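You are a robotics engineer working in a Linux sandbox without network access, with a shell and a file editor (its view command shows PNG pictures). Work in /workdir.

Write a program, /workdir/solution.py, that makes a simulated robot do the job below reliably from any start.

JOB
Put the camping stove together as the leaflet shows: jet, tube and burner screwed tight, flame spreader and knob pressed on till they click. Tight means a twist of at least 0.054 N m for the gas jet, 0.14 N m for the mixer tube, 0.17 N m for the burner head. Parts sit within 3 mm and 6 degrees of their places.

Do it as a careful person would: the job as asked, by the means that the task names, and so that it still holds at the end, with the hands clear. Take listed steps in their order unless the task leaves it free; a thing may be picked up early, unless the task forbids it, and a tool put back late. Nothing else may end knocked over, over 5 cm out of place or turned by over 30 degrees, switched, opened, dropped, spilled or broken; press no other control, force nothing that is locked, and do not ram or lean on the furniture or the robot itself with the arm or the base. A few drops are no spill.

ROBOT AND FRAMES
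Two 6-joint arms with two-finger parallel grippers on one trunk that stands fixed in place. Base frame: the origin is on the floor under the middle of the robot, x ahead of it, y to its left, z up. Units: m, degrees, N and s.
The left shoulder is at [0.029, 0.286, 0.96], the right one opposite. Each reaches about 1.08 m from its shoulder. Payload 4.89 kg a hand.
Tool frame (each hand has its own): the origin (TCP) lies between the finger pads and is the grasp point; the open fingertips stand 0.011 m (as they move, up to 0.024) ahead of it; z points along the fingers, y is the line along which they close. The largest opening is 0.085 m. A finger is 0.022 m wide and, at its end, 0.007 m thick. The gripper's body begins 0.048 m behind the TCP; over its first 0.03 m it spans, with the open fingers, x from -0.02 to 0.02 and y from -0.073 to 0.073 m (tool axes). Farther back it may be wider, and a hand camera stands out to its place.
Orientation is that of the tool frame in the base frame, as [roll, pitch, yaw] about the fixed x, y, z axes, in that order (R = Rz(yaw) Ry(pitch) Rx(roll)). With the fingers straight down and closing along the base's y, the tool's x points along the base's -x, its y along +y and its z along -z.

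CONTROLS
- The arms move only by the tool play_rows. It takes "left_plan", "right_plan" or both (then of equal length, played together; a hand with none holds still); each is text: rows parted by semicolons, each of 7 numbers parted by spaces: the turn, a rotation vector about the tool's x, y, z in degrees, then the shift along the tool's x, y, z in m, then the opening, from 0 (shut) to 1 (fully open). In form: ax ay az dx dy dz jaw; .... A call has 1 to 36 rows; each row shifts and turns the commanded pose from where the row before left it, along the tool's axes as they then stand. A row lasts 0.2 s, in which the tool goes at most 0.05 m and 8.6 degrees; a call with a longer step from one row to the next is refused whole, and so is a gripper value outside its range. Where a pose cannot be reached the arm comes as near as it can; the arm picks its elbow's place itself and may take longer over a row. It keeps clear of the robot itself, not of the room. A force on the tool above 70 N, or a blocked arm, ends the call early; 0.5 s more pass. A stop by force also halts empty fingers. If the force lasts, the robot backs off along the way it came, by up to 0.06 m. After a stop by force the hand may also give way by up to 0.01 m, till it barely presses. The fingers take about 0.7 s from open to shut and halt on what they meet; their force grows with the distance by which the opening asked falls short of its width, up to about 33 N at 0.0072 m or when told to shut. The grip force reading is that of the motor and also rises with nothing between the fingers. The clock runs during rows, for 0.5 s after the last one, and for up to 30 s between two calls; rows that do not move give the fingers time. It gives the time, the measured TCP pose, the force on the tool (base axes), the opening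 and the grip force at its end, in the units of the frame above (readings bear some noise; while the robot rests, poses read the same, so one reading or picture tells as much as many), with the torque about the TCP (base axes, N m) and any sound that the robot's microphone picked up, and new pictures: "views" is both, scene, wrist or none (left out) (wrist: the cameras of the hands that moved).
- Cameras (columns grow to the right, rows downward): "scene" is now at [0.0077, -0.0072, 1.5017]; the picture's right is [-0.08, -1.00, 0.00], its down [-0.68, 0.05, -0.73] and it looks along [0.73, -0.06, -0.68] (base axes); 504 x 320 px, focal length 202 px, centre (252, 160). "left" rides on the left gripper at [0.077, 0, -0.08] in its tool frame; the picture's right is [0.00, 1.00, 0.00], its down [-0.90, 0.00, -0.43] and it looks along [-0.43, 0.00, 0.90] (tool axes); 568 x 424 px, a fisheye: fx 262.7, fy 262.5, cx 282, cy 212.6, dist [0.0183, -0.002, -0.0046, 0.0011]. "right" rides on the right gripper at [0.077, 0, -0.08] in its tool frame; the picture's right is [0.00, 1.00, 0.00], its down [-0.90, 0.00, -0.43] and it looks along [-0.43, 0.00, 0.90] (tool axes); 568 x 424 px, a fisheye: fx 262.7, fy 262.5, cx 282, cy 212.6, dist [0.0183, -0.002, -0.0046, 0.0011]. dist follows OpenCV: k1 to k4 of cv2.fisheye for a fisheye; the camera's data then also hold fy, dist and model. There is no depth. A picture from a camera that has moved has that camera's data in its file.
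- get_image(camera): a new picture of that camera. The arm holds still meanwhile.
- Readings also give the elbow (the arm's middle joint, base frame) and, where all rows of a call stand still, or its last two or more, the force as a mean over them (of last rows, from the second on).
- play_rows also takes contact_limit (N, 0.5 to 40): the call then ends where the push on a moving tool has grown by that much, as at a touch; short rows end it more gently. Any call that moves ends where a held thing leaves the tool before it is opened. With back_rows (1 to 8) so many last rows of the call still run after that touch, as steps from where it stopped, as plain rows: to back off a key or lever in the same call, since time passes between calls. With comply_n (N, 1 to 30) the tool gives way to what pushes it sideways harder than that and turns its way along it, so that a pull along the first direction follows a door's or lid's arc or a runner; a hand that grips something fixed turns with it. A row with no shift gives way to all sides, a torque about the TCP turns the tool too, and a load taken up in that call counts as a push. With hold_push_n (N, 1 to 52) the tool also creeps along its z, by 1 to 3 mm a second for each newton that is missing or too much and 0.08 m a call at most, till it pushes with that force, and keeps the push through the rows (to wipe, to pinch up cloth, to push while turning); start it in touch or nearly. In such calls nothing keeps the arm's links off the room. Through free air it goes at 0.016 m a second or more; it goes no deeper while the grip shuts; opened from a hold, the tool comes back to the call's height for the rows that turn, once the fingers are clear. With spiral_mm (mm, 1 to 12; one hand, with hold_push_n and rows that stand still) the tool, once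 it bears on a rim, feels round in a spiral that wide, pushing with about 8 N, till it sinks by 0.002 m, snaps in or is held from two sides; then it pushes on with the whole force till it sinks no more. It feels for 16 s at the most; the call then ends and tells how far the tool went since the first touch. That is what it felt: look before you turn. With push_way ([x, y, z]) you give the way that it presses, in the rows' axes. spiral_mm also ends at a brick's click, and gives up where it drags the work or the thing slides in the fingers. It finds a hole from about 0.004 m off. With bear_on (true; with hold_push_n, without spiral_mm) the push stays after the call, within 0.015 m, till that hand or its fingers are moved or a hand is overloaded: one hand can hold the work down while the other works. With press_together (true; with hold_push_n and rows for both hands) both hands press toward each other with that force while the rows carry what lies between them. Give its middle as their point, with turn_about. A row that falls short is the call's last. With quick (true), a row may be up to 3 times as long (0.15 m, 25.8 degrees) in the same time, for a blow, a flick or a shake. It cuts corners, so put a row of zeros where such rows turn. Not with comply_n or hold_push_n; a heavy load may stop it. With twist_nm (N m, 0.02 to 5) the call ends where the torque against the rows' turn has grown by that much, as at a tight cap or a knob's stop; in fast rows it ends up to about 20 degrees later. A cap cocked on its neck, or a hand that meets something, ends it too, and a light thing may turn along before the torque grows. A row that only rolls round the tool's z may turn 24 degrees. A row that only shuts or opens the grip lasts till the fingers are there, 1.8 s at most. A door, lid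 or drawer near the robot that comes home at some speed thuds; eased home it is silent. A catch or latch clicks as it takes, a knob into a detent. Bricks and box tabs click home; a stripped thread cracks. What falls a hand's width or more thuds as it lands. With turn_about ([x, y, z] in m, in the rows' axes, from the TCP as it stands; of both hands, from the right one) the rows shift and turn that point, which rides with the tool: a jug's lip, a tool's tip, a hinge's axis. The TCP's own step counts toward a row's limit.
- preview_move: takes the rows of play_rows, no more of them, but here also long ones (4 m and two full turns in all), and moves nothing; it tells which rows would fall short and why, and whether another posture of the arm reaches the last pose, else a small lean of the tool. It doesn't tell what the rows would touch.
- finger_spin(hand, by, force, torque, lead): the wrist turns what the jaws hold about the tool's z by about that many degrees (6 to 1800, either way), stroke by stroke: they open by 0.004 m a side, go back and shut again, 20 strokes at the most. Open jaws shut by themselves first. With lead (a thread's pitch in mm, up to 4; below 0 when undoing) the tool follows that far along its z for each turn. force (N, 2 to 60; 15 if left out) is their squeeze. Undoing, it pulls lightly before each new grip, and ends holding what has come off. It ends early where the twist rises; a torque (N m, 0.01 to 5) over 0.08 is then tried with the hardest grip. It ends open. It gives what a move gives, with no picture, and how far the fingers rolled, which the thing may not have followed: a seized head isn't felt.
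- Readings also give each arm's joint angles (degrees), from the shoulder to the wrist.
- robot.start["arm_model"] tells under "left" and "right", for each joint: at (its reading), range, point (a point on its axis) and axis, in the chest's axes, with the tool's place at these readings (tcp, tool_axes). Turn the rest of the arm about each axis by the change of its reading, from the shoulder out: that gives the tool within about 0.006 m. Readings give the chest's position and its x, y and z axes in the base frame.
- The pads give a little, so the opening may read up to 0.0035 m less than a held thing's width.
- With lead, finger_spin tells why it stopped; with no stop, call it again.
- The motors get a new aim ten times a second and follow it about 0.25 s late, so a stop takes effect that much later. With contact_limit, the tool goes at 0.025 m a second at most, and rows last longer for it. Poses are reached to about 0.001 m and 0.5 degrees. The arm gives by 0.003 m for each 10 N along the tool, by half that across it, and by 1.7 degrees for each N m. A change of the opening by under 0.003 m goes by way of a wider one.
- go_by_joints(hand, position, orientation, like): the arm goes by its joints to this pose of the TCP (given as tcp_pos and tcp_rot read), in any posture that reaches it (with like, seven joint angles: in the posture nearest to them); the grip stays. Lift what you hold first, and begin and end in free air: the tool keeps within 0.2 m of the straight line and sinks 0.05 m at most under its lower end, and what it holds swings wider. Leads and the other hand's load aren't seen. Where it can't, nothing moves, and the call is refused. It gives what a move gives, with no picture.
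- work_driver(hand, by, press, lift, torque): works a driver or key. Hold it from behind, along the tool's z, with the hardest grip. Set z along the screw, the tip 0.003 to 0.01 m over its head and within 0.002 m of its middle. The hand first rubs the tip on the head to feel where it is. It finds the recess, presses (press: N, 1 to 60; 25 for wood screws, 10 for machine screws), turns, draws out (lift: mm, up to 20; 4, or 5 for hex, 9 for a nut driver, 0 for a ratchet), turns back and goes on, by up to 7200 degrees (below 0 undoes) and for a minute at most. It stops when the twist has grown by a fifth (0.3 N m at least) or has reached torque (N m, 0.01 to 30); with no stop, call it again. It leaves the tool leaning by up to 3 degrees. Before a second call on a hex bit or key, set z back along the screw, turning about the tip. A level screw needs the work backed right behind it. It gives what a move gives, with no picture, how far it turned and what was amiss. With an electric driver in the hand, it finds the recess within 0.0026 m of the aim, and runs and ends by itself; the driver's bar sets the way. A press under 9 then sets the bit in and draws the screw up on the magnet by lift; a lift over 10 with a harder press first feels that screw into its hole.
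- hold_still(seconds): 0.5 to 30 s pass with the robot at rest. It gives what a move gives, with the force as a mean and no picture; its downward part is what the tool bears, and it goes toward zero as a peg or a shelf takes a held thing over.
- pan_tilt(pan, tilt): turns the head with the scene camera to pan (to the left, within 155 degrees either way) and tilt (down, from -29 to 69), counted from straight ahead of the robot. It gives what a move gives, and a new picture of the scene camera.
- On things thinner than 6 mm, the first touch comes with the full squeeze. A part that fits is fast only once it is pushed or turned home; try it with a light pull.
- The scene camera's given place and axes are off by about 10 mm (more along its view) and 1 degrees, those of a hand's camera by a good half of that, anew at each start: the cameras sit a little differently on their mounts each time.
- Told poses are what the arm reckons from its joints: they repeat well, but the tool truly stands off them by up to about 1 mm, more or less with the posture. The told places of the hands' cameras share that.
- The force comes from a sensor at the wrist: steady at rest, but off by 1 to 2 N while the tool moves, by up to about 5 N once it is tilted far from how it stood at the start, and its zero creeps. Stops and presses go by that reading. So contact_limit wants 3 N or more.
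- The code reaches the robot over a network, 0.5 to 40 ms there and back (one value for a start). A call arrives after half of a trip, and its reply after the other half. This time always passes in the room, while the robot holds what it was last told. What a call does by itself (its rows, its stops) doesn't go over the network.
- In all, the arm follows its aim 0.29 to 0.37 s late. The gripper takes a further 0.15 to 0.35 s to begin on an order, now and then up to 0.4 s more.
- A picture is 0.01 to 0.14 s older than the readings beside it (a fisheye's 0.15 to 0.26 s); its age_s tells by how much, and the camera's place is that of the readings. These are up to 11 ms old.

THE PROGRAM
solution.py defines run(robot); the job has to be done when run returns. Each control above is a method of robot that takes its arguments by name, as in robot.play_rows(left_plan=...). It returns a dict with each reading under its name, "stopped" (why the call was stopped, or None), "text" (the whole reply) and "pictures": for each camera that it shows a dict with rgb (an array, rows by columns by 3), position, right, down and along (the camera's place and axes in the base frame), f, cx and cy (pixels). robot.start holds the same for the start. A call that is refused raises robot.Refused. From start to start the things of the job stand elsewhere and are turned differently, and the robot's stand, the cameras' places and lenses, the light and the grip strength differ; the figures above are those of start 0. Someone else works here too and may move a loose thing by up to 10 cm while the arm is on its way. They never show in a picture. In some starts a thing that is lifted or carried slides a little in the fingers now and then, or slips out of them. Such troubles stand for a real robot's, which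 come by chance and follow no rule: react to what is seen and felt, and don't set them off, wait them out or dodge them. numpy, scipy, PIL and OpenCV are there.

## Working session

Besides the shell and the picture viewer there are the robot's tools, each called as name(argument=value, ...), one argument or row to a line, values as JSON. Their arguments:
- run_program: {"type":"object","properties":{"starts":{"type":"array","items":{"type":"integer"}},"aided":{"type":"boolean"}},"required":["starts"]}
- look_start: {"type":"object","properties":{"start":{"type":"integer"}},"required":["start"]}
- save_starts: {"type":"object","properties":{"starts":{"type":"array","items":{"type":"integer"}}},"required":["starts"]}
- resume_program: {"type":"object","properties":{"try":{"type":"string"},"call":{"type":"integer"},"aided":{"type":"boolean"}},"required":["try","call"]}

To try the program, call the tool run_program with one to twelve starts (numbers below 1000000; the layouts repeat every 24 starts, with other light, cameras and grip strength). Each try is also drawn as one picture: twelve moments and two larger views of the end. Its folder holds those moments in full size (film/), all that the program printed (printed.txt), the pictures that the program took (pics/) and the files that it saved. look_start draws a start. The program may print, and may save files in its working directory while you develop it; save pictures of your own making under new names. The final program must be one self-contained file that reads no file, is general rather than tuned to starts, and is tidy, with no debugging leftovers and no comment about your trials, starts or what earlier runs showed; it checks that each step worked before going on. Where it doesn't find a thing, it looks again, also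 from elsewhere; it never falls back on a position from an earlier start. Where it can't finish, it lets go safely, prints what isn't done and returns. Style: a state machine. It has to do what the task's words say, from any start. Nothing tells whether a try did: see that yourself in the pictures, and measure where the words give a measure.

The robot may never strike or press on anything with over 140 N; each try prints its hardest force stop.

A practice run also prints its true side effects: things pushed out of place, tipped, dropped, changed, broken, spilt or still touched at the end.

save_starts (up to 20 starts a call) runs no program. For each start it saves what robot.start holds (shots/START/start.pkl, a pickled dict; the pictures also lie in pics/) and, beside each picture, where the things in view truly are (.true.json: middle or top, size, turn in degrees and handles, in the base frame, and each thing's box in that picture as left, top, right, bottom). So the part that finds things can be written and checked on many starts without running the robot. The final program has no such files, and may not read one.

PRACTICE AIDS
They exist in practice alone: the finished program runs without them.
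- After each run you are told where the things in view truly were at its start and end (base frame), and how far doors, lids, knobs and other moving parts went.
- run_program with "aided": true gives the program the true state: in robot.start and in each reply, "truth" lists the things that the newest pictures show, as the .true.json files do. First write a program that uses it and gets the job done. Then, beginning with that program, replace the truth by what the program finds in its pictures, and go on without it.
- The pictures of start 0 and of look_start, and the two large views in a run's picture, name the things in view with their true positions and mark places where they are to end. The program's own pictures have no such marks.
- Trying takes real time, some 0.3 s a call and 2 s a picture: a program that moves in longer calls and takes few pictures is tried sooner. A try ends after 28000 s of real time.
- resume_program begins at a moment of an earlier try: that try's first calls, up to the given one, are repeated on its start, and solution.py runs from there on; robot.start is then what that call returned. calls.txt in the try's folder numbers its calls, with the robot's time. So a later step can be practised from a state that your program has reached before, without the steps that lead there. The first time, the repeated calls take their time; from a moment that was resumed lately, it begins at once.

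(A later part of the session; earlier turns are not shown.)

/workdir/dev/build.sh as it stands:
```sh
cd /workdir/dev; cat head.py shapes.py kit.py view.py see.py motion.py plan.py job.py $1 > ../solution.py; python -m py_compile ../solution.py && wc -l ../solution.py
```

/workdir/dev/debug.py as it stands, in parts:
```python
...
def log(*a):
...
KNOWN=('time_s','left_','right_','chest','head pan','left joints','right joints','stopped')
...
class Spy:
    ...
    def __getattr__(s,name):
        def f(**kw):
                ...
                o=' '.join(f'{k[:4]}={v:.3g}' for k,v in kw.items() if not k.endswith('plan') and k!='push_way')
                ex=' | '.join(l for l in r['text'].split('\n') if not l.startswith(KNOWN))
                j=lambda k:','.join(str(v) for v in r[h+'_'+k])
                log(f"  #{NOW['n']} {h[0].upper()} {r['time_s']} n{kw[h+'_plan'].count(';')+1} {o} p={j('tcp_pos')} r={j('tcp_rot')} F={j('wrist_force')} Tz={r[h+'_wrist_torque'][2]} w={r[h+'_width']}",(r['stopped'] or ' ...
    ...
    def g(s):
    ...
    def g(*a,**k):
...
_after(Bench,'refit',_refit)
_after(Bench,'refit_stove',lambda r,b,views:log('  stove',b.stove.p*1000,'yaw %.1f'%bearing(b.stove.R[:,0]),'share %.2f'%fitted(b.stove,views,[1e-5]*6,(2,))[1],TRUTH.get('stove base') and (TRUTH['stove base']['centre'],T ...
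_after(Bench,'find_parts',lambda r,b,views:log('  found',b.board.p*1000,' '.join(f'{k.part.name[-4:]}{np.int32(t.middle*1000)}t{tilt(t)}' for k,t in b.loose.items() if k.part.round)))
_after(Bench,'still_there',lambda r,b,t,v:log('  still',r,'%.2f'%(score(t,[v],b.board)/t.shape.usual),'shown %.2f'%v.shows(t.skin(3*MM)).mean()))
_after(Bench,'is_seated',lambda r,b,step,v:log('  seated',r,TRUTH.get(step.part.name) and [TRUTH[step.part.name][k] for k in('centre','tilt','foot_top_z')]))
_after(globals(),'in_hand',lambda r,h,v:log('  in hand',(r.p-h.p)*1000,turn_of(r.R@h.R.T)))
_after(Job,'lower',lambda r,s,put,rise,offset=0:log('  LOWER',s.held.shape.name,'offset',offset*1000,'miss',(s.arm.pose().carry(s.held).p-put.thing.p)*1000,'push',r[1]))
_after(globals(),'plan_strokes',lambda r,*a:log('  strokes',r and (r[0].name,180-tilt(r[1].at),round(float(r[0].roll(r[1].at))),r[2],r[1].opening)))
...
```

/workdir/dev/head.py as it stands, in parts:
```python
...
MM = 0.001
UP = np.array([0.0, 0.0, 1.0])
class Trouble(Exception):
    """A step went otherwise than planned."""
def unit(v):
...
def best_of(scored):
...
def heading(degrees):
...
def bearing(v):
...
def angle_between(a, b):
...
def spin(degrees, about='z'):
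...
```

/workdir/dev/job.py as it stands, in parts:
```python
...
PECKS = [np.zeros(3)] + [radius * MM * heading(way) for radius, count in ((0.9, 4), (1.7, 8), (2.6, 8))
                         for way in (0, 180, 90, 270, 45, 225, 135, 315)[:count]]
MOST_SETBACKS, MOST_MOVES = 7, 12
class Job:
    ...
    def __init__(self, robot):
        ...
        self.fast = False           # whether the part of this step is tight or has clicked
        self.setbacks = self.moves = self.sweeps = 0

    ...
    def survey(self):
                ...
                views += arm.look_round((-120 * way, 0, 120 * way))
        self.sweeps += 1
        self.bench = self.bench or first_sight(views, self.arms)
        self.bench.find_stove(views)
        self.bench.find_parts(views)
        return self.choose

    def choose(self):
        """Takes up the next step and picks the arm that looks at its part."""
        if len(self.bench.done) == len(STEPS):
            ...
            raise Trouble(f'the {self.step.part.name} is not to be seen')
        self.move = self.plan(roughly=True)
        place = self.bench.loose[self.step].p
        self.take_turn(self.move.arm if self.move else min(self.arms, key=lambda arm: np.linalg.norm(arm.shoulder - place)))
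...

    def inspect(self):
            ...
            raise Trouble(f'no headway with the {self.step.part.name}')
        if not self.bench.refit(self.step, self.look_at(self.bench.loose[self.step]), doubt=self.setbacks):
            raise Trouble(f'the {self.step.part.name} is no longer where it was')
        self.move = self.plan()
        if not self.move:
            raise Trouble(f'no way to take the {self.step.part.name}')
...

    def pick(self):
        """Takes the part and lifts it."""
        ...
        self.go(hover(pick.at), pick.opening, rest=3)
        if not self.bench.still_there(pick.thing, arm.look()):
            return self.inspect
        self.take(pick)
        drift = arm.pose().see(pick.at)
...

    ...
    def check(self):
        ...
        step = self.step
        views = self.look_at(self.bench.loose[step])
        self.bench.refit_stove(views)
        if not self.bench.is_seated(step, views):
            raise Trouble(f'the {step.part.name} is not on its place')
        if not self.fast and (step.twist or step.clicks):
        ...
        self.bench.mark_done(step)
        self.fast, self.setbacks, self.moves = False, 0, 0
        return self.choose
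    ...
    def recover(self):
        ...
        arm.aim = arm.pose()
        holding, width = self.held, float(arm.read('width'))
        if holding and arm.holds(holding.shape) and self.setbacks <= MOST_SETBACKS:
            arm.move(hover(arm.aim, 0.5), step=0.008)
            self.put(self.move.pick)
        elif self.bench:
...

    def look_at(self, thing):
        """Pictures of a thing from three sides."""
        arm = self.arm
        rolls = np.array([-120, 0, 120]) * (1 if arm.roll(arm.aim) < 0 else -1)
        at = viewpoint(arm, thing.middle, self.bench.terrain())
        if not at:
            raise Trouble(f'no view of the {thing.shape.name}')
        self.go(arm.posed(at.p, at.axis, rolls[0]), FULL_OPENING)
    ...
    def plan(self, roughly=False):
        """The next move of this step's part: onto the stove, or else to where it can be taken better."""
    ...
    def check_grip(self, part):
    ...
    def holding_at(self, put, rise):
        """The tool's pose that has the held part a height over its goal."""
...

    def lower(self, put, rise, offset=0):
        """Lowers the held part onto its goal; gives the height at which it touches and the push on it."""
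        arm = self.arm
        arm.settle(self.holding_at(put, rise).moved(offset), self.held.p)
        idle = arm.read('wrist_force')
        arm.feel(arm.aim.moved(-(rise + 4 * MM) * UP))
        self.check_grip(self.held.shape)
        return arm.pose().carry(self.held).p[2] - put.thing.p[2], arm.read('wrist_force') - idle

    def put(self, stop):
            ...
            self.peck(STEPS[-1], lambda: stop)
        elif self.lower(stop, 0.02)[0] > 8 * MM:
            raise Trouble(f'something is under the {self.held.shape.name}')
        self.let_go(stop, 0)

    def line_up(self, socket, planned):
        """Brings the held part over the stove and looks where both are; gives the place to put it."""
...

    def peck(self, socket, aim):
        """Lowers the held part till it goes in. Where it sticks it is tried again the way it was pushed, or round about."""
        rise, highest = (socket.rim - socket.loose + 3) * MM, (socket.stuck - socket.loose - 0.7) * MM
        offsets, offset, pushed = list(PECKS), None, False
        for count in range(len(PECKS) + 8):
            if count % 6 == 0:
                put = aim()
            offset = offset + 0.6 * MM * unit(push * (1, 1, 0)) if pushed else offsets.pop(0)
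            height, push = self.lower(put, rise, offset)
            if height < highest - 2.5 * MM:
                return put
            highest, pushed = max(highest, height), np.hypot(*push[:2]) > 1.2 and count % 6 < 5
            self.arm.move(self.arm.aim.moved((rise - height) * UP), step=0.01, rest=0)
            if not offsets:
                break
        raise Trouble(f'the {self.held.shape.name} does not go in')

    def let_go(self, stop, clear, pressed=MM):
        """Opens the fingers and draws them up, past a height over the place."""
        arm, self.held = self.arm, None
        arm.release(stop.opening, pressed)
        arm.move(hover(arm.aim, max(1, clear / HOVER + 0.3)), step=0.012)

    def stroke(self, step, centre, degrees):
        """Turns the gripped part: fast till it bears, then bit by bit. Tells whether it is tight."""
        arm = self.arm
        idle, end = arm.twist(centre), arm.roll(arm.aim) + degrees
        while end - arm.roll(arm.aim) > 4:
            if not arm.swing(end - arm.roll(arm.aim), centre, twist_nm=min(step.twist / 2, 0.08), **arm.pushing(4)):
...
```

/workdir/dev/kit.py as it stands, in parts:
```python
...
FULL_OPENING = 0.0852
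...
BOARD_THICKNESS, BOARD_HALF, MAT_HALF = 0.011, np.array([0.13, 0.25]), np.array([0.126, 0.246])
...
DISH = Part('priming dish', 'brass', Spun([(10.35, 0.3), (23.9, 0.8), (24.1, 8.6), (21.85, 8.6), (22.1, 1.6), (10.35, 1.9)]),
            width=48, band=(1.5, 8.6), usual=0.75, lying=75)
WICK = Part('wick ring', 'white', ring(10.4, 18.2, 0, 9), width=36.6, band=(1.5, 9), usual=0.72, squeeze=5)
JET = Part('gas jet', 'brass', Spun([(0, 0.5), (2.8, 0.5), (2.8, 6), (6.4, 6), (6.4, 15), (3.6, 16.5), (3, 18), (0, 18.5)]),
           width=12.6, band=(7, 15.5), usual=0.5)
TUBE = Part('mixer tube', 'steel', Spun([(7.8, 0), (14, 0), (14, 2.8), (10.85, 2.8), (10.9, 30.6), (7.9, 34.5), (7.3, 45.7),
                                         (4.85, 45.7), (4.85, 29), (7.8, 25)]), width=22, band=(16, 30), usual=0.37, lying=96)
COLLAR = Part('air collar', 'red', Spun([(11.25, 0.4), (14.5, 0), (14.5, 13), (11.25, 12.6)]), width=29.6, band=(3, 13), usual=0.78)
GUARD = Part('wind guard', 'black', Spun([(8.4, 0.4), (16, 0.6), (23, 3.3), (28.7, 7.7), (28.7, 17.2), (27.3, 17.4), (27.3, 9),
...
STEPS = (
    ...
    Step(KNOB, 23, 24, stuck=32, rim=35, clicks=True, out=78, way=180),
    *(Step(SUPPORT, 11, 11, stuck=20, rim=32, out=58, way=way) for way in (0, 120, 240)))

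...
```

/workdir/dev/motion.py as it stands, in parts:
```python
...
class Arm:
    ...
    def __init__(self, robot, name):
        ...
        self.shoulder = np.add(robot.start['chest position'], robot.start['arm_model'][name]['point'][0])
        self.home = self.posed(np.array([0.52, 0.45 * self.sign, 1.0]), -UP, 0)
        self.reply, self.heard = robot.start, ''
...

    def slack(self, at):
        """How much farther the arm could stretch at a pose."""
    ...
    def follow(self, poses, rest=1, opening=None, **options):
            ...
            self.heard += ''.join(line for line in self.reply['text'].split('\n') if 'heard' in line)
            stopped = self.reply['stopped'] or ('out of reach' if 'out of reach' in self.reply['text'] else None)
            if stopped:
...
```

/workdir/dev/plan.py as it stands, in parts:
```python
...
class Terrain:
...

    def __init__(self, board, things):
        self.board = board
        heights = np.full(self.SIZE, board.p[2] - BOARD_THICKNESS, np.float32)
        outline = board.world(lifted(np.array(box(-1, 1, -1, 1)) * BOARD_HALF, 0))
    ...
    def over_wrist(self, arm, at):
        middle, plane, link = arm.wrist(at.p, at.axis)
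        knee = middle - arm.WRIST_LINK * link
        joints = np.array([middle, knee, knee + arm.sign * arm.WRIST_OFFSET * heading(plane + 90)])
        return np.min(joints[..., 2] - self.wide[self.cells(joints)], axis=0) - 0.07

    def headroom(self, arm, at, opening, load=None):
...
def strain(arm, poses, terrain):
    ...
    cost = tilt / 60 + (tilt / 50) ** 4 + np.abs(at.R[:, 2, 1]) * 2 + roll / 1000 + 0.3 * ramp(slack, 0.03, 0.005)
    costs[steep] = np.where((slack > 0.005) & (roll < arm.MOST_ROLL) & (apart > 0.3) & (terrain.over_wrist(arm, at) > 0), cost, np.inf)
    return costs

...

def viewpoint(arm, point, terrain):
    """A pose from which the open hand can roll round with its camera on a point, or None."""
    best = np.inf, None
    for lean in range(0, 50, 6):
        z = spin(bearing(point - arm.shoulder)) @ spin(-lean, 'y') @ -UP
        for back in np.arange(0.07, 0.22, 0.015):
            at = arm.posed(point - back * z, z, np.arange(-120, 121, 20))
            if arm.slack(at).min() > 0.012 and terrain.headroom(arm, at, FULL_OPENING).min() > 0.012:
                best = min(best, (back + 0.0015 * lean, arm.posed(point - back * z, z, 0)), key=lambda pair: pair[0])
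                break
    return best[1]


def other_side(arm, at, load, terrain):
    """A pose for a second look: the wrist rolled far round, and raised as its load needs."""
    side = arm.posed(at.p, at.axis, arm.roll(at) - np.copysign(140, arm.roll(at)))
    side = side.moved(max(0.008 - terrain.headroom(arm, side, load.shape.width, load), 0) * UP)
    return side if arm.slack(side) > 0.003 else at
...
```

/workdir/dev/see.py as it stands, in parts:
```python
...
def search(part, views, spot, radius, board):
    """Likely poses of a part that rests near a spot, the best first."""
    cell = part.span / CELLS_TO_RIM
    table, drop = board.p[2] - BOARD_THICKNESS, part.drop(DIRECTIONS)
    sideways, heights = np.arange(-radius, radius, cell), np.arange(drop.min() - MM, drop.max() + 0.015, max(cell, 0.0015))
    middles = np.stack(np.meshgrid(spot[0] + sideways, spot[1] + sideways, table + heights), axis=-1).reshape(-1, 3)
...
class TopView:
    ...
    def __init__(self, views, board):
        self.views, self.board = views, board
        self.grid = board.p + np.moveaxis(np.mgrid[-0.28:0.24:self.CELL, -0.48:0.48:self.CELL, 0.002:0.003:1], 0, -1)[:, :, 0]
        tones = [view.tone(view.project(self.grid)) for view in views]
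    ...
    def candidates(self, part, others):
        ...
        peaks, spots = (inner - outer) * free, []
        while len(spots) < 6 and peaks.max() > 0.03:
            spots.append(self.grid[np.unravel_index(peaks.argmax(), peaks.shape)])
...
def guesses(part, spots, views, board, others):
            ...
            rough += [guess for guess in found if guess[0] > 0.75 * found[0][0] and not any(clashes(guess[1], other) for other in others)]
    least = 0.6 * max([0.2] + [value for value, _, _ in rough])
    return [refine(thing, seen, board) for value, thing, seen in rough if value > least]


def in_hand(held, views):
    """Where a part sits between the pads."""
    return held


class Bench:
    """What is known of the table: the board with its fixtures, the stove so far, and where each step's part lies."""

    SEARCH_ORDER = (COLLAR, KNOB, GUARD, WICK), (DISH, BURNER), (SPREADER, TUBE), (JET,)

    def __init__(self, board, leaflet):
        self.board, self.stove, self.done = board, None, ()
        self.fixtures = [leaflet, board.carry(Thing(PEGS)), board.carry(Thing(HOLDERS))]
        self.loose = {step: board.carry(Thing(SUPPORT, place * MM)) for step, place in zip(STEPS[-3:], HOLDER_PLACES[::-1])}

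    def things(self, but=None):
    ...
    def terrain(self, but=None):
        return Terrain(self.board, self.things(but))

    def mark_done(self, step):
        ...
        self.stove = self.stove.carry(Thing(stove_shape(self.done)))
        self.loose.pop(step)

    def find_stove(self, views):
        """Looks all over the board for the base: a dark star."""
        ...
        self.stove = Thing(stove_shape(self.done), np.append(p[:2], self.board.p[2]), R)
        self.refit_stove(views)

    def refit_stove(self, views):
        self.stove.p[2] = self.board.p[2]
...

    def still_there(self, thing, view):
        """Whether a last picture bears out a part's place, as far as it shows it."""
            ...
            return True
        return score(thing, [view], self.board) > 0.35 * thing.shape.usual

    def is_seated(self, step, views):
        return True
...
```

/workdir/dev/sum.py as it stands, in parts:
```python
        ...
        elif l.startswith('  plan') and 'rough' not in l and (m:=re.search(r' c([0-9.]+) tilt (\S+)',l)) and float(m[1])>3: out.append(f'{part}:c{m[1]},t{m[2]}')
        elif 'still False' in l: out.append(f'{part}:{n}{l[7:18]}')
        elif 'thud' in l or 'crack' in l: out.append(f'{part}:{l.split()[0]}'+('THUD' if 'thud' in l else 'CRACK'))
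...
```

View /tmp/a.png

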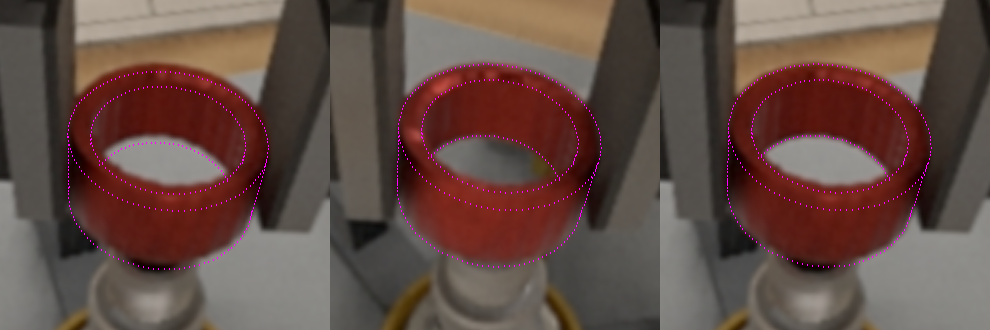

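```bash
cd /workdir/dev; cp -r /workdir/dev /workdir/dev_bak_020 2>/dev/null; rm -rf /workdir/dev_bak_020/ref; python - <<'E'
def sub(f,*pairs):
    s=open(f).read()
    for a,b in zip(pairs[::2],pairs[1::2]):
        assert s.count(a)==1,(f,a,s.count(a))
        s=s.replace(a,b)
    open(f,'w').write(s)
def between(f,a,b,new):
    s=open(f).read(); i=s.index(a); j=s.index(b,i) if b else len(s)
    open(f,'w').write(s[:i]+new+s[j:])
import inspect
open('ed.py','w').write('''def sub(f,*pairs):
    s=open(f).read()
    for a,b in zip(pairs[::2],pairs[1::2]):
        assert s.count(a)==1,(f,a,s.count(a))
        s=s.replace(a,b)
    open(f,'w').write(s)
def between(f,a,b,new):
    s=open(f).read(); i=s.index(a); j=s.index(b,i) if b else len(s)
    open(f,'w').write(s[:i]+new+s[j:])
''')
sub('kit.py','stuck=20, rim=32, out=58','stuck=26, rim=36, out=58')
sub('motion.py','np.array([0.52, 0.45 * self.sign, 1.0])','np.array([0.47, 0.39 * self.sign, 1.0])',
'''    def slack(self, at):''','''    def wrist_joints(self, at):
        """The three joints of the wrist; the last is at the forearm's end."""
        middle, plane, link = self.wrist(at.p, at.axis)
        knee = middle - self.WRIST_LINK * link
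        return np.array([middle, knee, knee + self.sign * self.WRIST_OFFSET * heading(plane + 90)])

    def slack(self, at):''',
'''('out of reach' if 'out of reach' in self.reply['text'] else None)''','''next((words for words in ('out of reach', 'leant on') if words in self.reply['text']), None)''')
sub('plan.py','''    def __init__(self, board, things):
        self.board = board
''','''    def __init__(self, board, things, mishaps):
        self.board, self.mishaps = board, mishaps
''','''        middle, plane, link = arm.wrist(at.p, at.axis)
        knee = middle - arm.WRIST_LINK * link
        joints = np.array([middle, knee, knee + arm.sign * arm.WRIST_OFFSET * heading(plane + 90)])
        return np.min(joints[..., 2] - self.wide[self.cells(joints)], axis=0) - 0.07
''','''        joints = arm.wrist_joints(at)
        return np.min(joints[..., 2] - self.wide[self.cells(joints)], axis=0) - 0.07

    def within(self, arm, at):
        """Whether the forearm stays over the table or within the robot's breadth: there may be a wall beside them."""
        return arm.sign * arm.wrist_joints(at)[2, ..., 1] < max(arm.sign * self.board.p[1] + 0.55, 0.5)
''','''    costs[steep] = np.where((slack > 0.005) & (roll < arm.MOST_ROLL) & (apart > 0.3) & (terrain.over_wrist(arm, at) > 0), cost, np.inf)
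''','''    for mishap in terrain.mishaps:
        alike = np.einsum('nij,ij->n', at.R, mishap.R) > 2.7
        cost += 3 * alike * (np.linalg.norm(at.p - mishap.p, axis=1) < 0.06)
    clear = (apart > 0.3) & (terrain.over_wrist(arm, at) > 0) & terrain.within(arm, at)
    costs[steep] = np.where(clear & (slack > 0.005) & (roll < arm.MOST_ROLL), cost, np.inf)
''')
between('plan.py','def viewpoint','def other_side','''def viewpoint(arm, point, terrain):
    """A pose from which the open hand can roll round with its camera on a point, or None."""
    for way in (bearing(point - arm.shoulder), 60 * arm.sign):
        options = []
        for lean in range(0, 50, 6):
            z = spin(way) @ spin(-lean, 'y') @ -UP
            for back in np.arange(0.07, 0.22, 0.015):
                at = arm.posed(point - back * z, z, np.arange(-120, 121, 20))
                if arm.slack(at).min() > 0.012 and terrain.within(arm, at).all() and terrain.headroom(arm, at, FULL_OPENING).min() > 0.012:
                    options.append((-back - 0.0015 * lean, at[6]))
                    break
        if options:
            return best_of(options)[1]
    return None


''')
sub('see.py','''    """Likely poses of a part that rests near a spot, the best first."""
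    cell = part.span / CELLS_TO_RIM
    table, drop = board.p[2] - BOARD_THICKNESS, part.drop(DIRECTIONS)
''','''    """Likely poses of a part near a spot, with its lowest point at that height or up to a board's thickness under it."""
    cell = part.span / CELLS_TO_RIM
    table, drop = spot[2] - BOARD_THICKNESS, part.drop(DIRECTIONS)
''','0.002:0.003:1]','0:1:1]')
between('see.py','    least = 0.6 * max','class Bench','''    least = 0.6 * max([0.2] + [value for value, _, _ in rough])
    return [refine(thing, seen, board) for value, thing, seen in sorted(rough, key=lambda guess: -guess[0])[:16] if value > least]


def in_hand(held, views):
    """Where a part sits between the pads: as it was taken, unless the pictures show that it has slid."""
    if not held.shape.round:
        return held
    down = -UP @ views[-1].hand.R
    starts = [held.moved(way * 3 * MM) for way in (0, down, 2 * down, 3 * down, *np.outer((1, -1), (1, 0, 0)))]
    starts += [held.moved(turn=(0, turn, 0), about=held.middle) for turn in (-20, -10, 10, 20)]
    fits = [fitted(start, views, [MM, 0.3 * MM, MM, 0.005, 0.08, 0.005], (3, 2, 2), held=True) for start in starts]
    share, seen = best_of([(share + 0.03 * (k == 0), thing) for k, (thing, share) in enumerate(fits)])
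    if share < 0.18:
        raise Trouble(f'the {held.shape.name} sits askew in the hand')
    return seen if np.linalg.norm(seen.p - held.p) > 2 * MM or angle_between(seen.axis, held.axis) > 4 else held


''')
sub('see.py','''        self.board, self.stove, self.done = board, None, ()
''','''        self.board, self.stove, self.done = board, None, ()
        self.mishaps = []   # poses of the tool at which this step went wrong
        self.refuted = []   # places where this step's part was looked for in vain
''','Terrain(self.board, self.things(but))','Terrain(self.board, self.things(but), self.mishaps)',
'''        self.loose.pop(step)
''','''        self.loose.pop(step)
        self.mishaps, self.refuted = [], []
''','''        self.refit_stove(views)

''','''        self.refit_stove(best_views(views, self.stove.p + 0.02 * UP, 6), reach=0.016)

''')
between('see.py','    def refit_stove','    def still_there','''    def refit_stove(self, views, reach=0.01):
        self.stove.p[2] = self.board.p[2]
        stove, share = fitted(slid(self.stove, views, reach, 9), views, [0.003, 0.003, 0.0004, FIXED, FIXED, 0.05], (3, 2, 2))
        if share < 0.19:
            raise Trouble('the stove is not where it was')
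        self.stove = stove

    def under(self, thing):
        """The spot at which to search for a thing."""
        return np.append(thing.middle[:2], max(thing.skin(2 * MM)[:, 2].min() + 0.004, self.board.p[2]))

    def refit(self, step, views, doubt):
        """Finds a part's place exactly, in close views; tells whether it is there. With each doubt, less will do."""
        part, thing = step.part, self.loose[step]
        if part is SUPPORT:
            return fitted(thing, views, [0.5 * MM] * 3 + [0.04] * 3, (8, 5, 3, 2, 2))[1] > 0.12
        fit = best_of(guesses(part, [(self.under(thing), 0.012)], views, self.board, self.things(step)))
        if fit[0] < max(0.56 - 0.05 * doubt, 0.4) * part.usual:
            self.refuted.append(thing.middle)
            return False
        thing = polish(fit, views, self.board)[1]
        self.loose[step] = part.posed(thing.middle, -thing.axis) if part in (WICK, COLLAR) and thing.axis[2] < 0 else thing
        return True

''')
between('see.py','    def is_seated',None,'''    def is_placed(self, step):
        """Whether a part that was looked for as loose is on its place."""
        thing = self.stove.see(self.loose[step])
        off = np.min([np.linalg.norm(thing.middle - step.place(height).middle) for height in (step.seat, step.loose)])
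        return off < 2.5 * MM and angle_between(thing.axis, np.sign(thing.axis[2]) * UP if step.part in (WICK, COLLAR) else UP) < 6

    def is_seated(self, step, height, views, doubt):
        """Whether close views show a part on the stove at this height. With each doubt, less will do."""
        place = step.place(height)
        shape = Shape(*step.part.solids, covers=[solid.placed(place.see(Thing(None))) for solid in self.stove.shape.bulk])
        goal = self.stove.carry(Thing(shape, place.p, place.R))
        fits = [fitted(goal.moved(rise * MM * UP), views, [0.7 * MM, 0.7 * MM, MM, 0.03, 0.03, 0.02], (3, 2, 2))
                for rise in ((0, 4, 8) if step.part.round else (0,))]
        seen = best_of([(share, thing) for thing, share in fits])[1]
        least = max(0.38 - 0.04 * doubt, 0.25) * (1 if step.part.round else 0.4) * step.part.usual
        return (np.linalg.norm(seen.p - goal.p) < 2.7 * MM and angle_between(seen.axis, UP) < 5
                and score(Thing(step.part, seen.p, seen.R), views, self.board) > least)

    def spots_on_stove(self, part):
        """Spots for a part that has fallen on the stove or against it."""
        skin, spots = self.stove.skin(4 * MM), []
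        for spot in self.stove.world(lifted(np.mgrid[-4:5, -4:5].reshape(2, -1).T * 0.022, 0)):
            near = skin[np.linalg.norm((skin - spot)[:, :2], axis=1) < part.radius + 0.012]
            if len(near):
                spots += [np.append(spot[:2], z) for z in np.arange(spot[2], near[:, 2].max() + 0.013, 0.015)]
        return spots

    def find_parts(self, views, strayed):
        """Looks all over the table for the round parts that are still loose; for that of `strayed` also on the stove."""
        top, before = TopView(views, self.board), self.loose
        self.loose = {step: thing for step, thing in before.items() if step.part is SUPPORT}
        for group in self.SEARCH_ORDER:
            found, others = [], self.things()
            for step in STEPS:
                if step.part in group and step not in self.done:
                    spots = top.candidates(step.part, others) + ([self.under(before[step])] if step in before else [])
                    spots = [(spot, 0.012) for spot in spots + (self.spots_on_stove(step.part) if step is strayed else [])]
                    spots += [(self.under(other), 0.02) for other in others if step.part is JET and other.shape in (DISH, GUARD)]
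                    for value, thing in guesses(step.part, spots, views, self.board, others):
                        vain = sum(np.linalg.norm(thing.middle - place) < 0.01 for place in self.refuted)
                        found.append((value / step.part.usual - 0.08 * vain, step, thing))
            for value, step, thing in sorted(found, key=lambda guess: -guess[0]):
                if value > 0.35 and step not in self.loose and not any(clashes(thing, other) for other in self.things()):
                    self.loose[step] = thing
''')
E
grep -h 'still' ../runs/020*/log.txt | awk '{print $3}' | sort -n | head -30 | tr '\n' ' '; cat > s5.py <<'E'
from rec import *
R=records(20,7); G=groups(R,'survey'); g=G[1]; b=bench_at(g[0]); V=[view(r) for r in g]
b.find_stove(V); print(b.stove.p, bearing(b.stove.R[:,0]))
old=b.loose; b.loose={k:t for k,t in old.items() if not k.part.round}
top=TopView(V,b.board); b.find_parts(V,None); print([(k.part.name,np.int32(t.middle*1000)) for k,t in b.loose.items()])
others=[t for t in b.things() if t.shape not in(TUBE,SPREADER,JET)]
sp=top.candidates(TUBE,others); print(np.int32(np.array(sp)*1000))
for v,t in guesses(TUBE,[(s,.012) for s in sp+[np.array([.862,.089,.751])]],V,b.board,others): print(round(v/TUBE.usual,2),t.middle*1000,angle_between(t.axis,UP).round())
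print([t['centre'] for t in V[0].r['truth']+V[3].r['truth'] if t['name'] in('mixer tube','priming dish')])
E
python s5.py
```

```text
-0.00 0.13 0.18 0.19 0.20 0.20 0.21 0.24 0.25 0.26 0.27 0.28 0.28 0.63 0.68 0.71 0.74 0.76 0.78 0.79 0.80 0.82 0.82 0.83 0.84 0.84 0.85 0.85 0.86 0.87 [ 0.83 -0.05  0.75] -0.03261701071258336
[('pot support', array([ 869, -264,  805], dtype=int32)), ('pot support', array([ 869, -212,  805], dtype=int32)), ('pot support', array([ 869, -160,  805], dtype=int32)), ('valve knob', array([ 853, -357,  748], dtype=int32)), ('wind guard', array([892, 172, 759], dtype=int32)), ('air collar', array([671,  95, 746], dtype=int32)), ('wick ring', array([929,  67, 755], dtype=int32)), ('priming dish', array([807, 376, 743], dtype=int32)), ('burner head', array([754,  88, 765], dtype=int32)), ('flame spreader', array([699, -41, 761], dtype=int32)), ('mixer tube', array([861,  88, 773], dtype=int32)), ('gas jet', array([798, 243, 746], dtype=int32))]
[[ 702  -40  751]
 [1014 -384  751]
 [ 976  169  751]
 [1062 -246  751]
 [ 936  183  751]
 [ 868   87  751]]
0.87 [861.65  89.01 773.62] 0.0
0.68 [708.07 -47.79 760.58] 137.0
0.87 [861.78  88.99 773.71] 0.0
0.6 [698.04 -44.88 777.76] 28.0
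0.6 [702.5 -32.9 760.3] 133.0
0.66 [703.55 -45.17 780.58] 24.0
0.53 [986.3  160.68 769.78] 45.0
0.53 [935.77 183.49 750.48] 103.0
[[0.808, 0.376, 0.744], [0.862, 0.089, 0.774], [0.808, 0.376, 0.744], [0.862, 0.089, 0.774]]
```

```bash
cd /workdir/dev; python - <<'E'
from ed import *
sub('see.py','while len(spots) < 6 and','while len(spots) < 10 and','> 0.35 * thing.shape.usual','> 0.45 * thing.shape.usual')
sub('job.py','''        self.sweeps += 1
        self.bench = self.bench or first_sight(views, self.arms)
        self.bench.find_stove(views)
        self.bench.find_parts(views)
        return self.choose
''','''        self.sweeps += 1
        self.bench = self.bench or first_sight(views, self.arms)
        self.bench.find_stove(views)
        if self.touched:
            views += self.look_at(self.bench.stove.p + 0.04 * UP)
        self.bench.find_parts(views, self.step if self.touched else None)
        return self.choose
''','''        self.setbacks = self.moves''','''        self.touched = False        # whether it has been in the hand
        self.setbacks = self.moves''',
'''        self.move = self.plan(roughly=True)
''','''        if self.bench.is_placed(self.step):
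            return self.check
        self.move = self.plan(roughly=True)
''','self.look_at(self.bench.loose[self.step]), doubt=self.setbacks):','self.look_at(self.bench.loose[self.step].middle), self.setbacks):',
'''        self.move = self.plan()
''','''        if self.bench.is_placed(self.step):
            return self.check
        self.move = self.plan()
''','''        if not self.bench.still_there(pick.thing, arm.look()):
            return self.inspect
''','''        if not self.bench.still_there(pick.thing, arm.look()) and self.moves < MOST_MOVES / 2:
            return self.inspect
        self.touched, self.fast = True, False
''','''        views = self.look_at(self.bench.loose[step])
        self.bench.refit_stove(views)
        if not self.bench.is_seated(step, views):
''','''        views = self.look_at(self.bench.loose[step].middle)
        self.bench.refit_stove(views)
        if not self.bench.is_seated(step, step.seat if self.fast else (step.seat + step.loose) / 2, views, self.setbacks):
''','self.fast, self.setbacks, self.moves = False, 0, 0','self.fast, self.touched, self.setbacks, self.moves = False, False, 0, 0',
'''        holding, width = self.held, float(arm.read('width'))
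''','''        holding, width = self.held, float(arm.read('width'))
        if self.bench:
            self.bench.mishaps.append(arm.aim)
''','''    def look_at(self, thing):
        """Pictures of a thing from three sides."""''','''    def look_at(self, point):
        """Pictures of a place from three sides."""''','thing.middle, self.bench.terrain())','point, self.bench.terrain())',
'''f'no view of the {thing.shape.name}')''',''''no way to look there')''',
'''    def lower(self, put, rise, offset=0):
        """Lowers the held part onto its goal; gives the height at which it touches and the push on it."""
        arm = self.arm
        arm.settle(self.holding_at(put, rise).moved(offset), self.held.p)
        idle = arm.read('wrist_force')
        arm.feel(arm.aim.moved(-(rise + 4 * MM) * UP))
        self.check_grip(self.held.shape)
        return arm.pose().carry(self.held).p[2] - put.thing.p[2], arm.read('wrist_force') - idle
''','''    def height_over(self, put):
        return self.arm.pose().carry(self.held).p[2] - put.thing.p[2]

    def lower(self, put, rise, offset=0, aimed=np.inf):
        """Lowers the held part onto its goal, pressing on while it gives but is higher than aimed; gives the push on it."""
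        arm = self.arm
        arm.settle(self.holding_at(put, rise).moved(offset), self.held.p)
        idle, height = arm.read('wrist_force'), np.inf
        for force in (5, 8, 8, 8):
            arm.feel(arm.aim.moved(-(self.height_over(put) + 4 * MM) * UP), force)
            self.check_grip(self.held.shape)
            before, height = height, self.height_over(put)
            if height < aimed or height > before - 1.5 * MM:
                break
        return arm.read('wrist_force') - idle
''','''        elif self.lower(stop, 0.02)[0] > 8 * MM:
            raise Trouble(f'something is under the {self.held.shape.name}')
''','''        else:
            self.lower(stop, 0.02)
            if self.height_over(stop) > 0.012:
                raise Trouble(f'something is under the {self.held.shape.name}')
''')
between('job.py','    def peck','    def let_go','''    def peck(self, socket, aim):
        """Lowers the held part till it goes in. Where it sticks it is tried again the way it was pushed, or round about."""
        rise, offsets, pushed = (socket.rim - socket.loose + 3) * MM, list(PECKS), False
        for count in range(len(PECKS) + 8):
            if count % 5 == 0:
                put = aim()
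                inside = self.feel_rim(put, rise) - 2 * MM if socket.part is JET else (socket.stuck - socket.loose - 3) * MM
            offset = offset + 0.6 * MM * unit(push * (1, 1, 0)) if pushed else offsets.pop(0)
            push = self.lower(put, rise, offset, inside)
            if self.height_over(put) < inside:
                return put
            pushed = np.hypot(*push[:2]) > 1.2 and count % 5 < 4
            self.rise_to(put, rise)
            if not offsets:
                break
        raise Trouble(f'the {self.held.shape.name} does not go in')

    def feel_rim(self, put, rise):
        """The height at which the held jet touches beside its hole, into which it sinks too little for reckoning to tell."""
        self.lower(put, rise + 2 * MM, 5 * MM * self.arm.aim.R[:, 1])
        height = self.height_over(put)
        self.rise_to(put, rise)
        return height

    def rise_to(self, put, rise):
        self.arm.move(self.arm.aim.moved((rise - self.height_over(put)) * UP), step=0.01, rest=0)

''')
sub('debug.py',"lambda r,b,views:log('  stove'","lambda r,b,views,reach=0:log('  stove'","lambda r,b,views:log('  found'","lambda r,b,views,st:log('  found'",
"lambda r,b,step,v:log('  seated'","lambda r,b,step,h,v,d:log('  seated'","lambda r,s,put,rise,offset=0:","lambda r,s,put,rise,offset=0,aimed=0:","'push',r[1])","'push',r,'aimed %.1f'%(aimed*1000))",
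"l for l in r['text'].split('\\n') if not l.startswith(KNOWN))","l for l in r['text'].split('\\n') if not l.startswith(KNOWN+('hardest','stops so')))",
"log('  in hand',","r is h or log('  SLID',")
sub('sum.py',"        elif 'still False'","        elif 'SLID' in l: out.append(f'{part}:{n}{l[1:]}')\n        elif 'still False'")
E
sh build.sh debug.py; cat > s6.py <<'E'
from rec import *
# smoke test of the new checks on recorded views
R=records(20,1)
for g in groups(R,'check','insert'):
    b=bench_at(g[0]); V=[view(r) for r in g]; step=STEPS[g[0]['step']]; t0=time.time()
    if g[0]['state']=='insert': h=held_of(g[0]); print('hand',in_hand(h,V) is h,end=' ')
    else: print(step.part.name,b.is_seated(step,(step.seat+step.loose)/2,V,0),b.is_placed(step),end=' ')
    print(round(time.time()-t0,1),end='; ')
g=[g for g in groups(R,'check') if g[0]['step']==4][0]; b=bench_at(g[0]); V=[view(r) for r in g]; t0=time.time()
sp=b.spots_on_stove(COLLAR); G=guesses(COLLAR,[(s,.012) for s in sp],V,b.board,b.things(STEPS[4])); print(len(sp),time.time()-t0,[(round(v/COLLAR.usual,2),t.middle*1000,tilt) for v,t in sorted(G,key=lambda x:-x[0])[:3] for tilt in [angle_between(t.axis,UP).round()]])
E
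python s6.py
```

```text
1841 ../solution.py
hand True 0.3; priming dish True True 0.3; hand True 0.2; wick ring True True 0.2; hand True 0.1; gas jet True True 0.1; gas jet True True 0.1; hand True 0.3; mixer tube True True 0.4; mixer tube True True 0.3; hand True 0.2; air collar False True 0.2; hand True 0.5; wind guard True True 0.5; hand True 0.2; burner head True True 0.3; burner head True True 0.3; hand True 0.2; flame spreader True True 0.2; hand True 0.2; valve knob True True 0.2; hand True 0.0; pot support True True 0.1; hand True 0.0; pot support True True 0.1; hand True 0.0; pot support True True 0.1; 170 26.468857765197754 [(np.float32(0.68), array([829.86, -52.24, 809.54]), np.float64(178.0)), (np.float32(0.68), array([829.86, -52.25, 809.54]), np.float64(2.0)), (np.float32(0.67), array([829.38, -51.92, 809.3 ]), np.float64(8.0))]
```

```bash
cd /workdir/dev; python - <<'E'
from ed import *
sub('job.py','''                inside = self.feel_rim(put, rise) - 2 * MM if socket.part is JET else (socket.stuck - socket.loose - 3) * MM
''','''                inside = (socket.stuck - socket.loose - 3) * MM
                if socket.part is JET:
                    inside = min(self.feel_rim(put, rise) - 2 * MM, inside + 2.5 * MM)
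''')
E
sh build.sh debug.py
```

```text
1843 ../solution.py
```

run_program(
  starts=[3,7,26,28,32,46],
  aided=true,
)

```text
start 3: the program ran to its end; ended at 2271 s after 1133 calls; force stops 0; side effects: none; picture: runs/021_start3/film.png
truly, at the start (base frame, m): pot support middle [0.932, -0.061, 0.805], turned 180.0 degrees; pot support middle [0.932, -0.113, 0.805], turned 180.0 degrees; pot support middle [0.932, -0.165, 0.805], turned 180.0 degrees; priming dish middle [0.734, 0.003, 0.752], turned -94.0 degrees; wick ring middle [0.733, 0.238, 0.751], turned -48.0 degrees; air collar middle [0.718, 0.117, 0.747], turned 11.0 degrees; wind guard middle [0.937, 0.353, 0.749], turned 166.0 degrees; gas jet middle [0.784, 0.275, 0.76], turned -175.0 degrees; mixer tube middle [0.987, 0.101, 0.774], turned -9.0 degrees; burner head middle [0.796, -0.226, 0.757], turned -120.0 degrees; flame spreader middle [0.946, -0.233, 0.751], turned -57.0 degrees; valve knob middle [0.871, -0.087, 0.76], turned 13.0 degrees
truly, at the end (base frame, m): pot support middle [0.864, 0.092, 0.816], turned 115.0 degrees; pot support middle [0.856, 0.013, 0.816], turned -125.0 degrees; pot support middle [0.927, 0.045, 0.816], turned -5.0 degrees; priming dish middle [0.881, 0.05, 0.771], turned -116.0 degrees; wick ring middle [0.882, 0.051, 0.774], turned -70.0 degrees; air collar middle [0.881, 0.05, 0.791], turned 4.0 degrees; wind guard middle [0.882, 0.051, 0.822], turned 145.0 degrees; mixer tube middle [0.882, 0.05, 0.804], turned -5.0 degrees; burner head middle [0.882, 0.05, 0.83], turned -17.0 degrees; flame spreader middle [0.882, 0.05, 0.847], turned -39.0 degrees; valve knob middle [0.804, 0.057, 0.783], turned 31.0 degrees;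 door middle [0.25, -0.622, 0.999], turned to 0.0 degrees (shut 0.0, open 100.0)
truly, parts that move: door turns from 0 (shut) to 100 (open) degrees: 0 at the start, 0 to 0 on the way, 0 at the end
inspect: the gas jet is no longer where it was
check: the gas jet is not on its place
insert: the gas jet does not go in
check: the gas jet is not on its place
The stove is put together.

start 7: the program ran to its end; ended at 1259 s after 611 calls; force stops 0; side effects: none; picture: runs/021_start7/film.png
truly, at the start (base frame, m): pot support middle [0.882, -0.161, 0.805], turned 180.0 degrees; pot support middle [0.882, -0.213, 0.805], turned 180.0 degrees; pot support middle [0.882, -0.265, 0.805], turned 180.0 degrees; priming dish middle [0.821, 0.287, 0.744], turned -158.0 degrees; wick ring middle [0.93, 0.068, 0.756], turned -135.0 degrees; air collar middle [0.672, 0.096, 0.747], turned -101.0 degrees; wind guard middle [0.892, 0.173, 0.76], turned -52.0 degrees; gas jet middle [0.799, 0.244, 0.746], turned 50.0 degrees; mixer tube middle [0.862, 0.089, 0.774], turned 135.0 degrees; burner head middle [0.755, 0.089, 0.766], turned -41.0 degrees; flame spreader middle [0.7, -0.041, 0.762], turned 55.0 degrees; valve knob middle [0.854, -0.357, 0.749], turned -8.0 degrees; stove base middle [0.824, -0.05, 0.77], turned -90.0 degrees
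truly, at the end (base frame, m): pot support middle [0.805, -0.089, 0.816], turned -120.0 degrees; pot support middle [0.806, -0.01, 0.816], turned 119.0 degrees; pot support middle [0.875, -0.05, 0.816], turned 0.0 degrees; priming dish middle [0.829, -0.05, 0.771], turned 179.0 degrees; wick ring middle [0.829, -0.05, 0.774], turned -143.0 degrees; air collar middle [0.829, -0.049, 0.791], turned -109.0 degrees; wind guard middle [0.828, -0.049, 0.822], turned -73.0 degrees; mixer tube middle [0.829, -0.05, 0.804], turned 132.0 degrees; burner head middle [0.829, -0.05, 0.83], turned -89.0 degrees; flame spreader middle [0.829, -0.05, 0.847], turned 59.0 degrees; valve knob middle [0.751, -0.05, 0.783], turned 15.0 degrees; door middle [0.2, -0.722, 0.999], turned to 0.0 degrees (shut 0.0, open 100.0)
truly, parts that move: door turns from 0 (shut) to 100 (open) degrees: 0 at the start, 0 to 0 on the way, 0 at the end
The stove is put together.

start 26: the program ran to its end; ended at 1546 s after 750 calls; force stops 0; side effects: none; picture: runs/021_start26/film.png
truly, at the start (base frame, m): pot support middle [0.932, -0.209, 0.805], turned -180.0 degrees; pot support middle [0.932, -0.261, 0.805], turned -180.0 degrees; pot support middle [0.932, -0.313, 0.805], turned -180.0 degrees; priming dish middle [0.887, 0.059, 0.755], turned 180.0 degrees; wick ring middle [0.716, -0.105, 0.745], turned -145.0 degrees; air collar middle [0.713, 0.044, 0.747], turned 73.0 degrees; wind guard middle [0.727, -0.023, 0.755], turned 106.0 degrees; gas jet middle [0.99, 0.06, 0.76], turned 151.0 degrees; mixer tube middle [0.855, -0.266, 0.774], turned -106.0 degrees; burner head middle [0.727, -0.322, 0.755], turned -10.0 degrees; flame spreader middle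 [0.824, -0.389, 0.751], turned 140.0 degrees; stove base middle [0.874, -0.1, 0.77], turned -90.0 degrees
truly, at the end (base frame, m): pot support middle [0.925, -0.103, 0.816], turned -3.0 degrees; pot support middle [0.859, -0.062, 0.816], turned 117.0 degrees; pot support middle [0.855, -0.141, 0.816], turned -123.0 degrees; priming dish middle [0.88, -0.101, 0.771], turned 142.0 degrees; wick ring middle [0.88, -0.101, 0.774], turned -158.0 degrees; air collar middle [0.879, -0.102, 0.791], turned 53.0 degrees; wind guard middle [0.879, -0.102, 0.822], turned 112.0 degrees; mixer tube middle [0.879, -0.102, 0.804], turned -97.0 degrees; burner head middle [0.879, -0.102, 0.83], turned -23.0 degrees; flame spreader middle [0.879, -0.102, 0.847], turned 160.0 degrees; valve knob middle [0.801, -0.098, 0.783], turned -145.0 degrees; door middle [0.25, -0.772, 0.999], turned to 0.0 degrees (shut 0.0, open 100.0)
truly, parts that move: door turns from 0 (shut) to 100 (open) degrees: 0 at the start, 0 to 0 on the way, 0 at the end
inspect: the gas jet is no longer where it was
inspect: the pot support is no longer where it was
The stove is put together.

start 28: the program ran to its end; ended at 1585 s after 820 calls; force stops 0; side effects: none; picture: runs/021_start28/film.png
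truly, at the start (base frame, m): pot support middle [0.932, -0.111, 0.805], turned 180.0 degrees; pot support middle [0.932, -0.163, 0.805], turned 180.0 degrees; pot support middle [0.932, -0.215, 0.805], turned 180.0 degrees; priming dish middle [0.752, 0.049, 0.755], turned -98.0 degrees; wick ring middle [0.946, 0.335, 0.745], turned 109.0 degrees; air collar middle [1.032, 0.258, 0.747], turned -162.0 degrees; wind guard middle [0.739, 0.154, 0.758], turned -147.0 degrees; gas jet middle [0.99, 0.177, 0.76], turned 63.0 degrees; mixer tube middle [0.731, -0.14, 0.763], turned 118.0 degrees; burner head middle [0.718, -0.047, 0.755], turned -31.0 degrees; flame spreader middle [0.764, -0.219, 0.762], turned -169.0 degrees; valve knob middle [0.873, -0.11, 0.76], turned 2.0 degrees; stove base middle [0.874, 0.0, 0.77], turned -90.0 degrees; stove kit board middle [0.875, 0.0, 0.754], turned -90.0 degrees
truly, at the end (base frame, m): pot support middle [0.859, 0.042, 0.816], turned 119.0 degrees; pot support middle [0.926, -0.002, 0.816], turned -1.0 degrees; pot support middle [0.856, -0.039, 0.816], turned -121.0 degrees; priming dish middle [0.88, 0.0, 0.771], turned -108.0 degrees; wick ring middle [0.881, 0.0, 0.774], turned 151.0 degrees; air collar middle [0.88, 0.0, 0.791], turned 178.0 degrees; wind guard middle [0.881, 0.0, 0.822], turned 11.0 degrees; mixer tube middle [0.88, 0.0, 0.804], turned 131.0 degrees; burner head middle [0.88, 0.0, 0.83], turned -74.0 degrees; flame spreader middle [0.88, 0.0, 0.847], turned -147.0 degrees; valve knob middle [0.802, 0.002, 0.783], turned 4.0 degrees; door middle [0.25, -0.672, 0.999], turned to 0.0 degrees (shut 0.0, open 100.0)
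truly, parts that move: door turns from 0 (shut) to 100 (open) degrees: 0 at the start, 0 to 0 on the way, 0 at the end
insert: left arm: stopped in row 13 (left hand): the held thing left the tool; the commanded pose is now the measured one
The stove is put together.

start 32: the program ran to its end; ended at 1432 s after 678 calls; force stops 0; side effects: none; picture: runs/021_start32/film.png
truly, at the start (base frame, m): pot support middle [0.932, -0.211, 0.805], turned 180.0 degrees; pot support middle [0.932, -0.263, 0.805], turned 180.0 degrees; pot support middle [0.932, -0.315, 0.805], turned 180.0 degrees; priming dish middle [0.817, 0.233, 0.744], turned -107.0 degrees; wick ring middle [0.717, -0.081, 0.745], turned 123.0 degrees; air collar middle [0.962, 0.199, 0.747], turned 165.0 degrees; wind guard middle [0.809, 0.027, 0.76], turned -3.0 degrees; gas jet middle [0.863, 0.053, 0.76], turned -115.0 degrees; mixer tube middle [0.703, 0.089, 0.763], turned 175.0 degrees; burner head middle [0.914, -0.406, 0.755], turned 18.0 degrees; flame spreader middle [0.821, -0.397, 0.751], turned 111.0 degrees; valve knob middle [0.863, -0.261, 0.76], turned 58.0 degrees; stove base middle [0.874, -0.1, 0.77], turned -90.0 degrees; stove kit board middle [0.875, -0.1, 0.754], turned -90.0 degrees
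truly, at the end (base frame, m): pot support middle [0.858, -0.141, 0.816], turned -121.0 degrees; pot support middle [0.86, -0.06, 0.816], turned 119.0 degrees; pot support middle [0.927, -0.1, 0.816], turned -1.0 degrees; priming dish middle [0.881, -0.101, 0.771], turned -135.0 degrees; wick ring middle [0.881, -0.101, 0.774], turned 118.0 degrees; air collar middle [0.881, -0.101, 0.791], turned 130.0 degrees; wind guard middle [0.88, -0.1, 0.822], turned -24.0 degrees; burner head middle [0.881, -0.101, 0.83], turned -46.0 degrees; valve knob middle [0.803, -0.099, 0.783], turned 78.0 degrees; door middle [0.25, -0.772, 0.999], turned to 0.0 degrees (shut 0.0, open 100.0)
truly, parts that move: door turns from 0 (shut) to 100 (open) degrees: 0 at the start, 0 to 0 on the way, 0 at the end
The stove is put together.

start 46: the program ran to its end; ended at 2101 s after 994 calls; force stops 0; side effects: none; picture: runs/021_start46/film.png
truly, at the start (base frame, m): pot support middle [0.882, -0.161, 0.805], turned 180.0 degrees; pot support middle [0.882, -0.213, 0.805], turned 180.0 degrees; pot support middle [0.882, -0.265, 0.805], turned 180.0 degrees; priming dish middle [0.683, 0.178, 0.751], turned 84.0 degrees; wick ring middle [0.804, 0.129, 0.756], turned -37.0 degrees; air collar middle [0.868, 0.241, 0.747], turned -117.0 degrees; wind guard middle [0.907, 0.104, 0.76], turned -90.0 degrees; gas jet middle [0.861, 0.181, 0.76], turned -170.0 degrees; mixer tube middle [0.949, -0.084, 0.774], turned 1.0 degrees; burner head middle [0.817, -0.213, 0.766], turned -65.0 degrees; flame spreader middle [0.644, 0.05, 0.751], turned 136.0 degrees; valve knob middle [0.936, -0.298, 0.76], turned -122.0 degrees; stove base middle [0.824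, -0.05, 0.77], turned -90.0 degrees
truly, at the end (base frame, m): pot support middle [0.876, -0.052, 0.816], turned -2.0 degrees; pot support middle [0.804, -0.089, 0.816], turned -121.0 degrees; pot support middle [0.807, -0.011, 0.816], turned 118.0 degrees; priming dish middle [0.83, -0.051, 0.771], turned 73.0 degrees; wick ring middle [0.829, -0.05, 0.774], turned -67.0 degrees; air collar middle [0.829, -0.05, 0.791], turned -142.0 degrees; wind guard middle [0.83, -0.05, 0.822], turned -107.0 degrees; mixer tube middle [0.83, -0.05, 0.804], turned 2.0 degrees; burner head middle [0.83, -0.05, 0.83], turned -79.0 degrees; flame spreader middle [0.83, -0.05, 0.847], turned -69.0 degrees; valve knob middle [0.752, -0.048, 0.783], turned -90.0 degrees; door middle [0.2, -0.722, 0.999], turned to 0.0 degrees (shut 0.0, open 100.0)
truly, parts that move: door turns from 0 (shut) to 100 (open) degrees: 0 at the start, 0 to 0 on the way, 0 at the end
insert: left arm: out of reach
insert: the flame spreader sits askew in the hand
pick: the flame spreader is not in the hand
press: the flame spreader does not click
The stove is put together.
```

```bash
cd /workdir/dev; python sum.py 21
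```

```text
021_start26 
    #97 inspect the gas jet is no longer where it was jet:c6.7,t11/10 @set_down#153:jet jet:c7.1,t54/36 jet:2pecks knob:c6.2,t16/16 
    #674 inspect the pot support is no longer where it was END 750 calls 1756 s real 237 cpu 581 MB
021_start28 
    #80 insert left arm: stopped in row 13 (left hand): the held thing left the tool; the commanded pose is no ring cpu 71 jet:#146 SLID [-1.66  0.47  0.41] [  0.06 -11.3   -0.01] jet:3pecks support cpu 56 @set_down#710:support END 820 calls 1901 s real 284 cpu 631 MB
021_start3 
    #102 inspect the gas jet is no longer where it was jet:c7.1,t54/36 jet:2pecks 
    #175 check the gas jet is not on its place jet cpu 117 jet:#236 SLID [ 1.26 -0.06  5.76] [-0.    0.05  0.  ] 
    #236 insert the gas jet does not go in jet:35pecks jet cpu 95 jet:2pecks 
    #641 check the gas jet is not on its place jet cpu 107 head:c3.7,t31/40 support cpu 71 @set_down#1021:support END 1133 calls 2616 s real 610 cpu 641 MB
021_start32 jet:2pecks head:c7.0,t50/40 @set_down#379:head head:c4.9,t54/36 END 678 calls 1635 s real 185 cpu 563 MB
021_start46 jet:#117 SLID [-1.51 -0.54  0.27] [-0.1  -9.62 -0.01] 
    #117 insert left arm: out of reach jet cpu 110 jet:c6.7,t4/0 @set_down#186:jet jet:c7.1,t54/36 jet:2pecks spreader:c7.0,t50/40 @set_down#586:spreader 
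    #615 insert the flame spreader sits askew in the hand spreader cpu 69 
    #674 pick the flame spreader is not in the hand spreader cpu 65 spreader:#740 SLID [ 3.39  0.03 -1.43] [ 0.02 -1.05  0.  ] spreader:3pecks @press#774:spreader 
    #774 press the flame spreader does not click spreader cpu 52 END 994 calls 2362 s real 472 cpu 636 MB
021_start7 jet:c7.2,t54/36 jet:2pecks END 611 calls 1404 s real 134 cpu 563 MB
```

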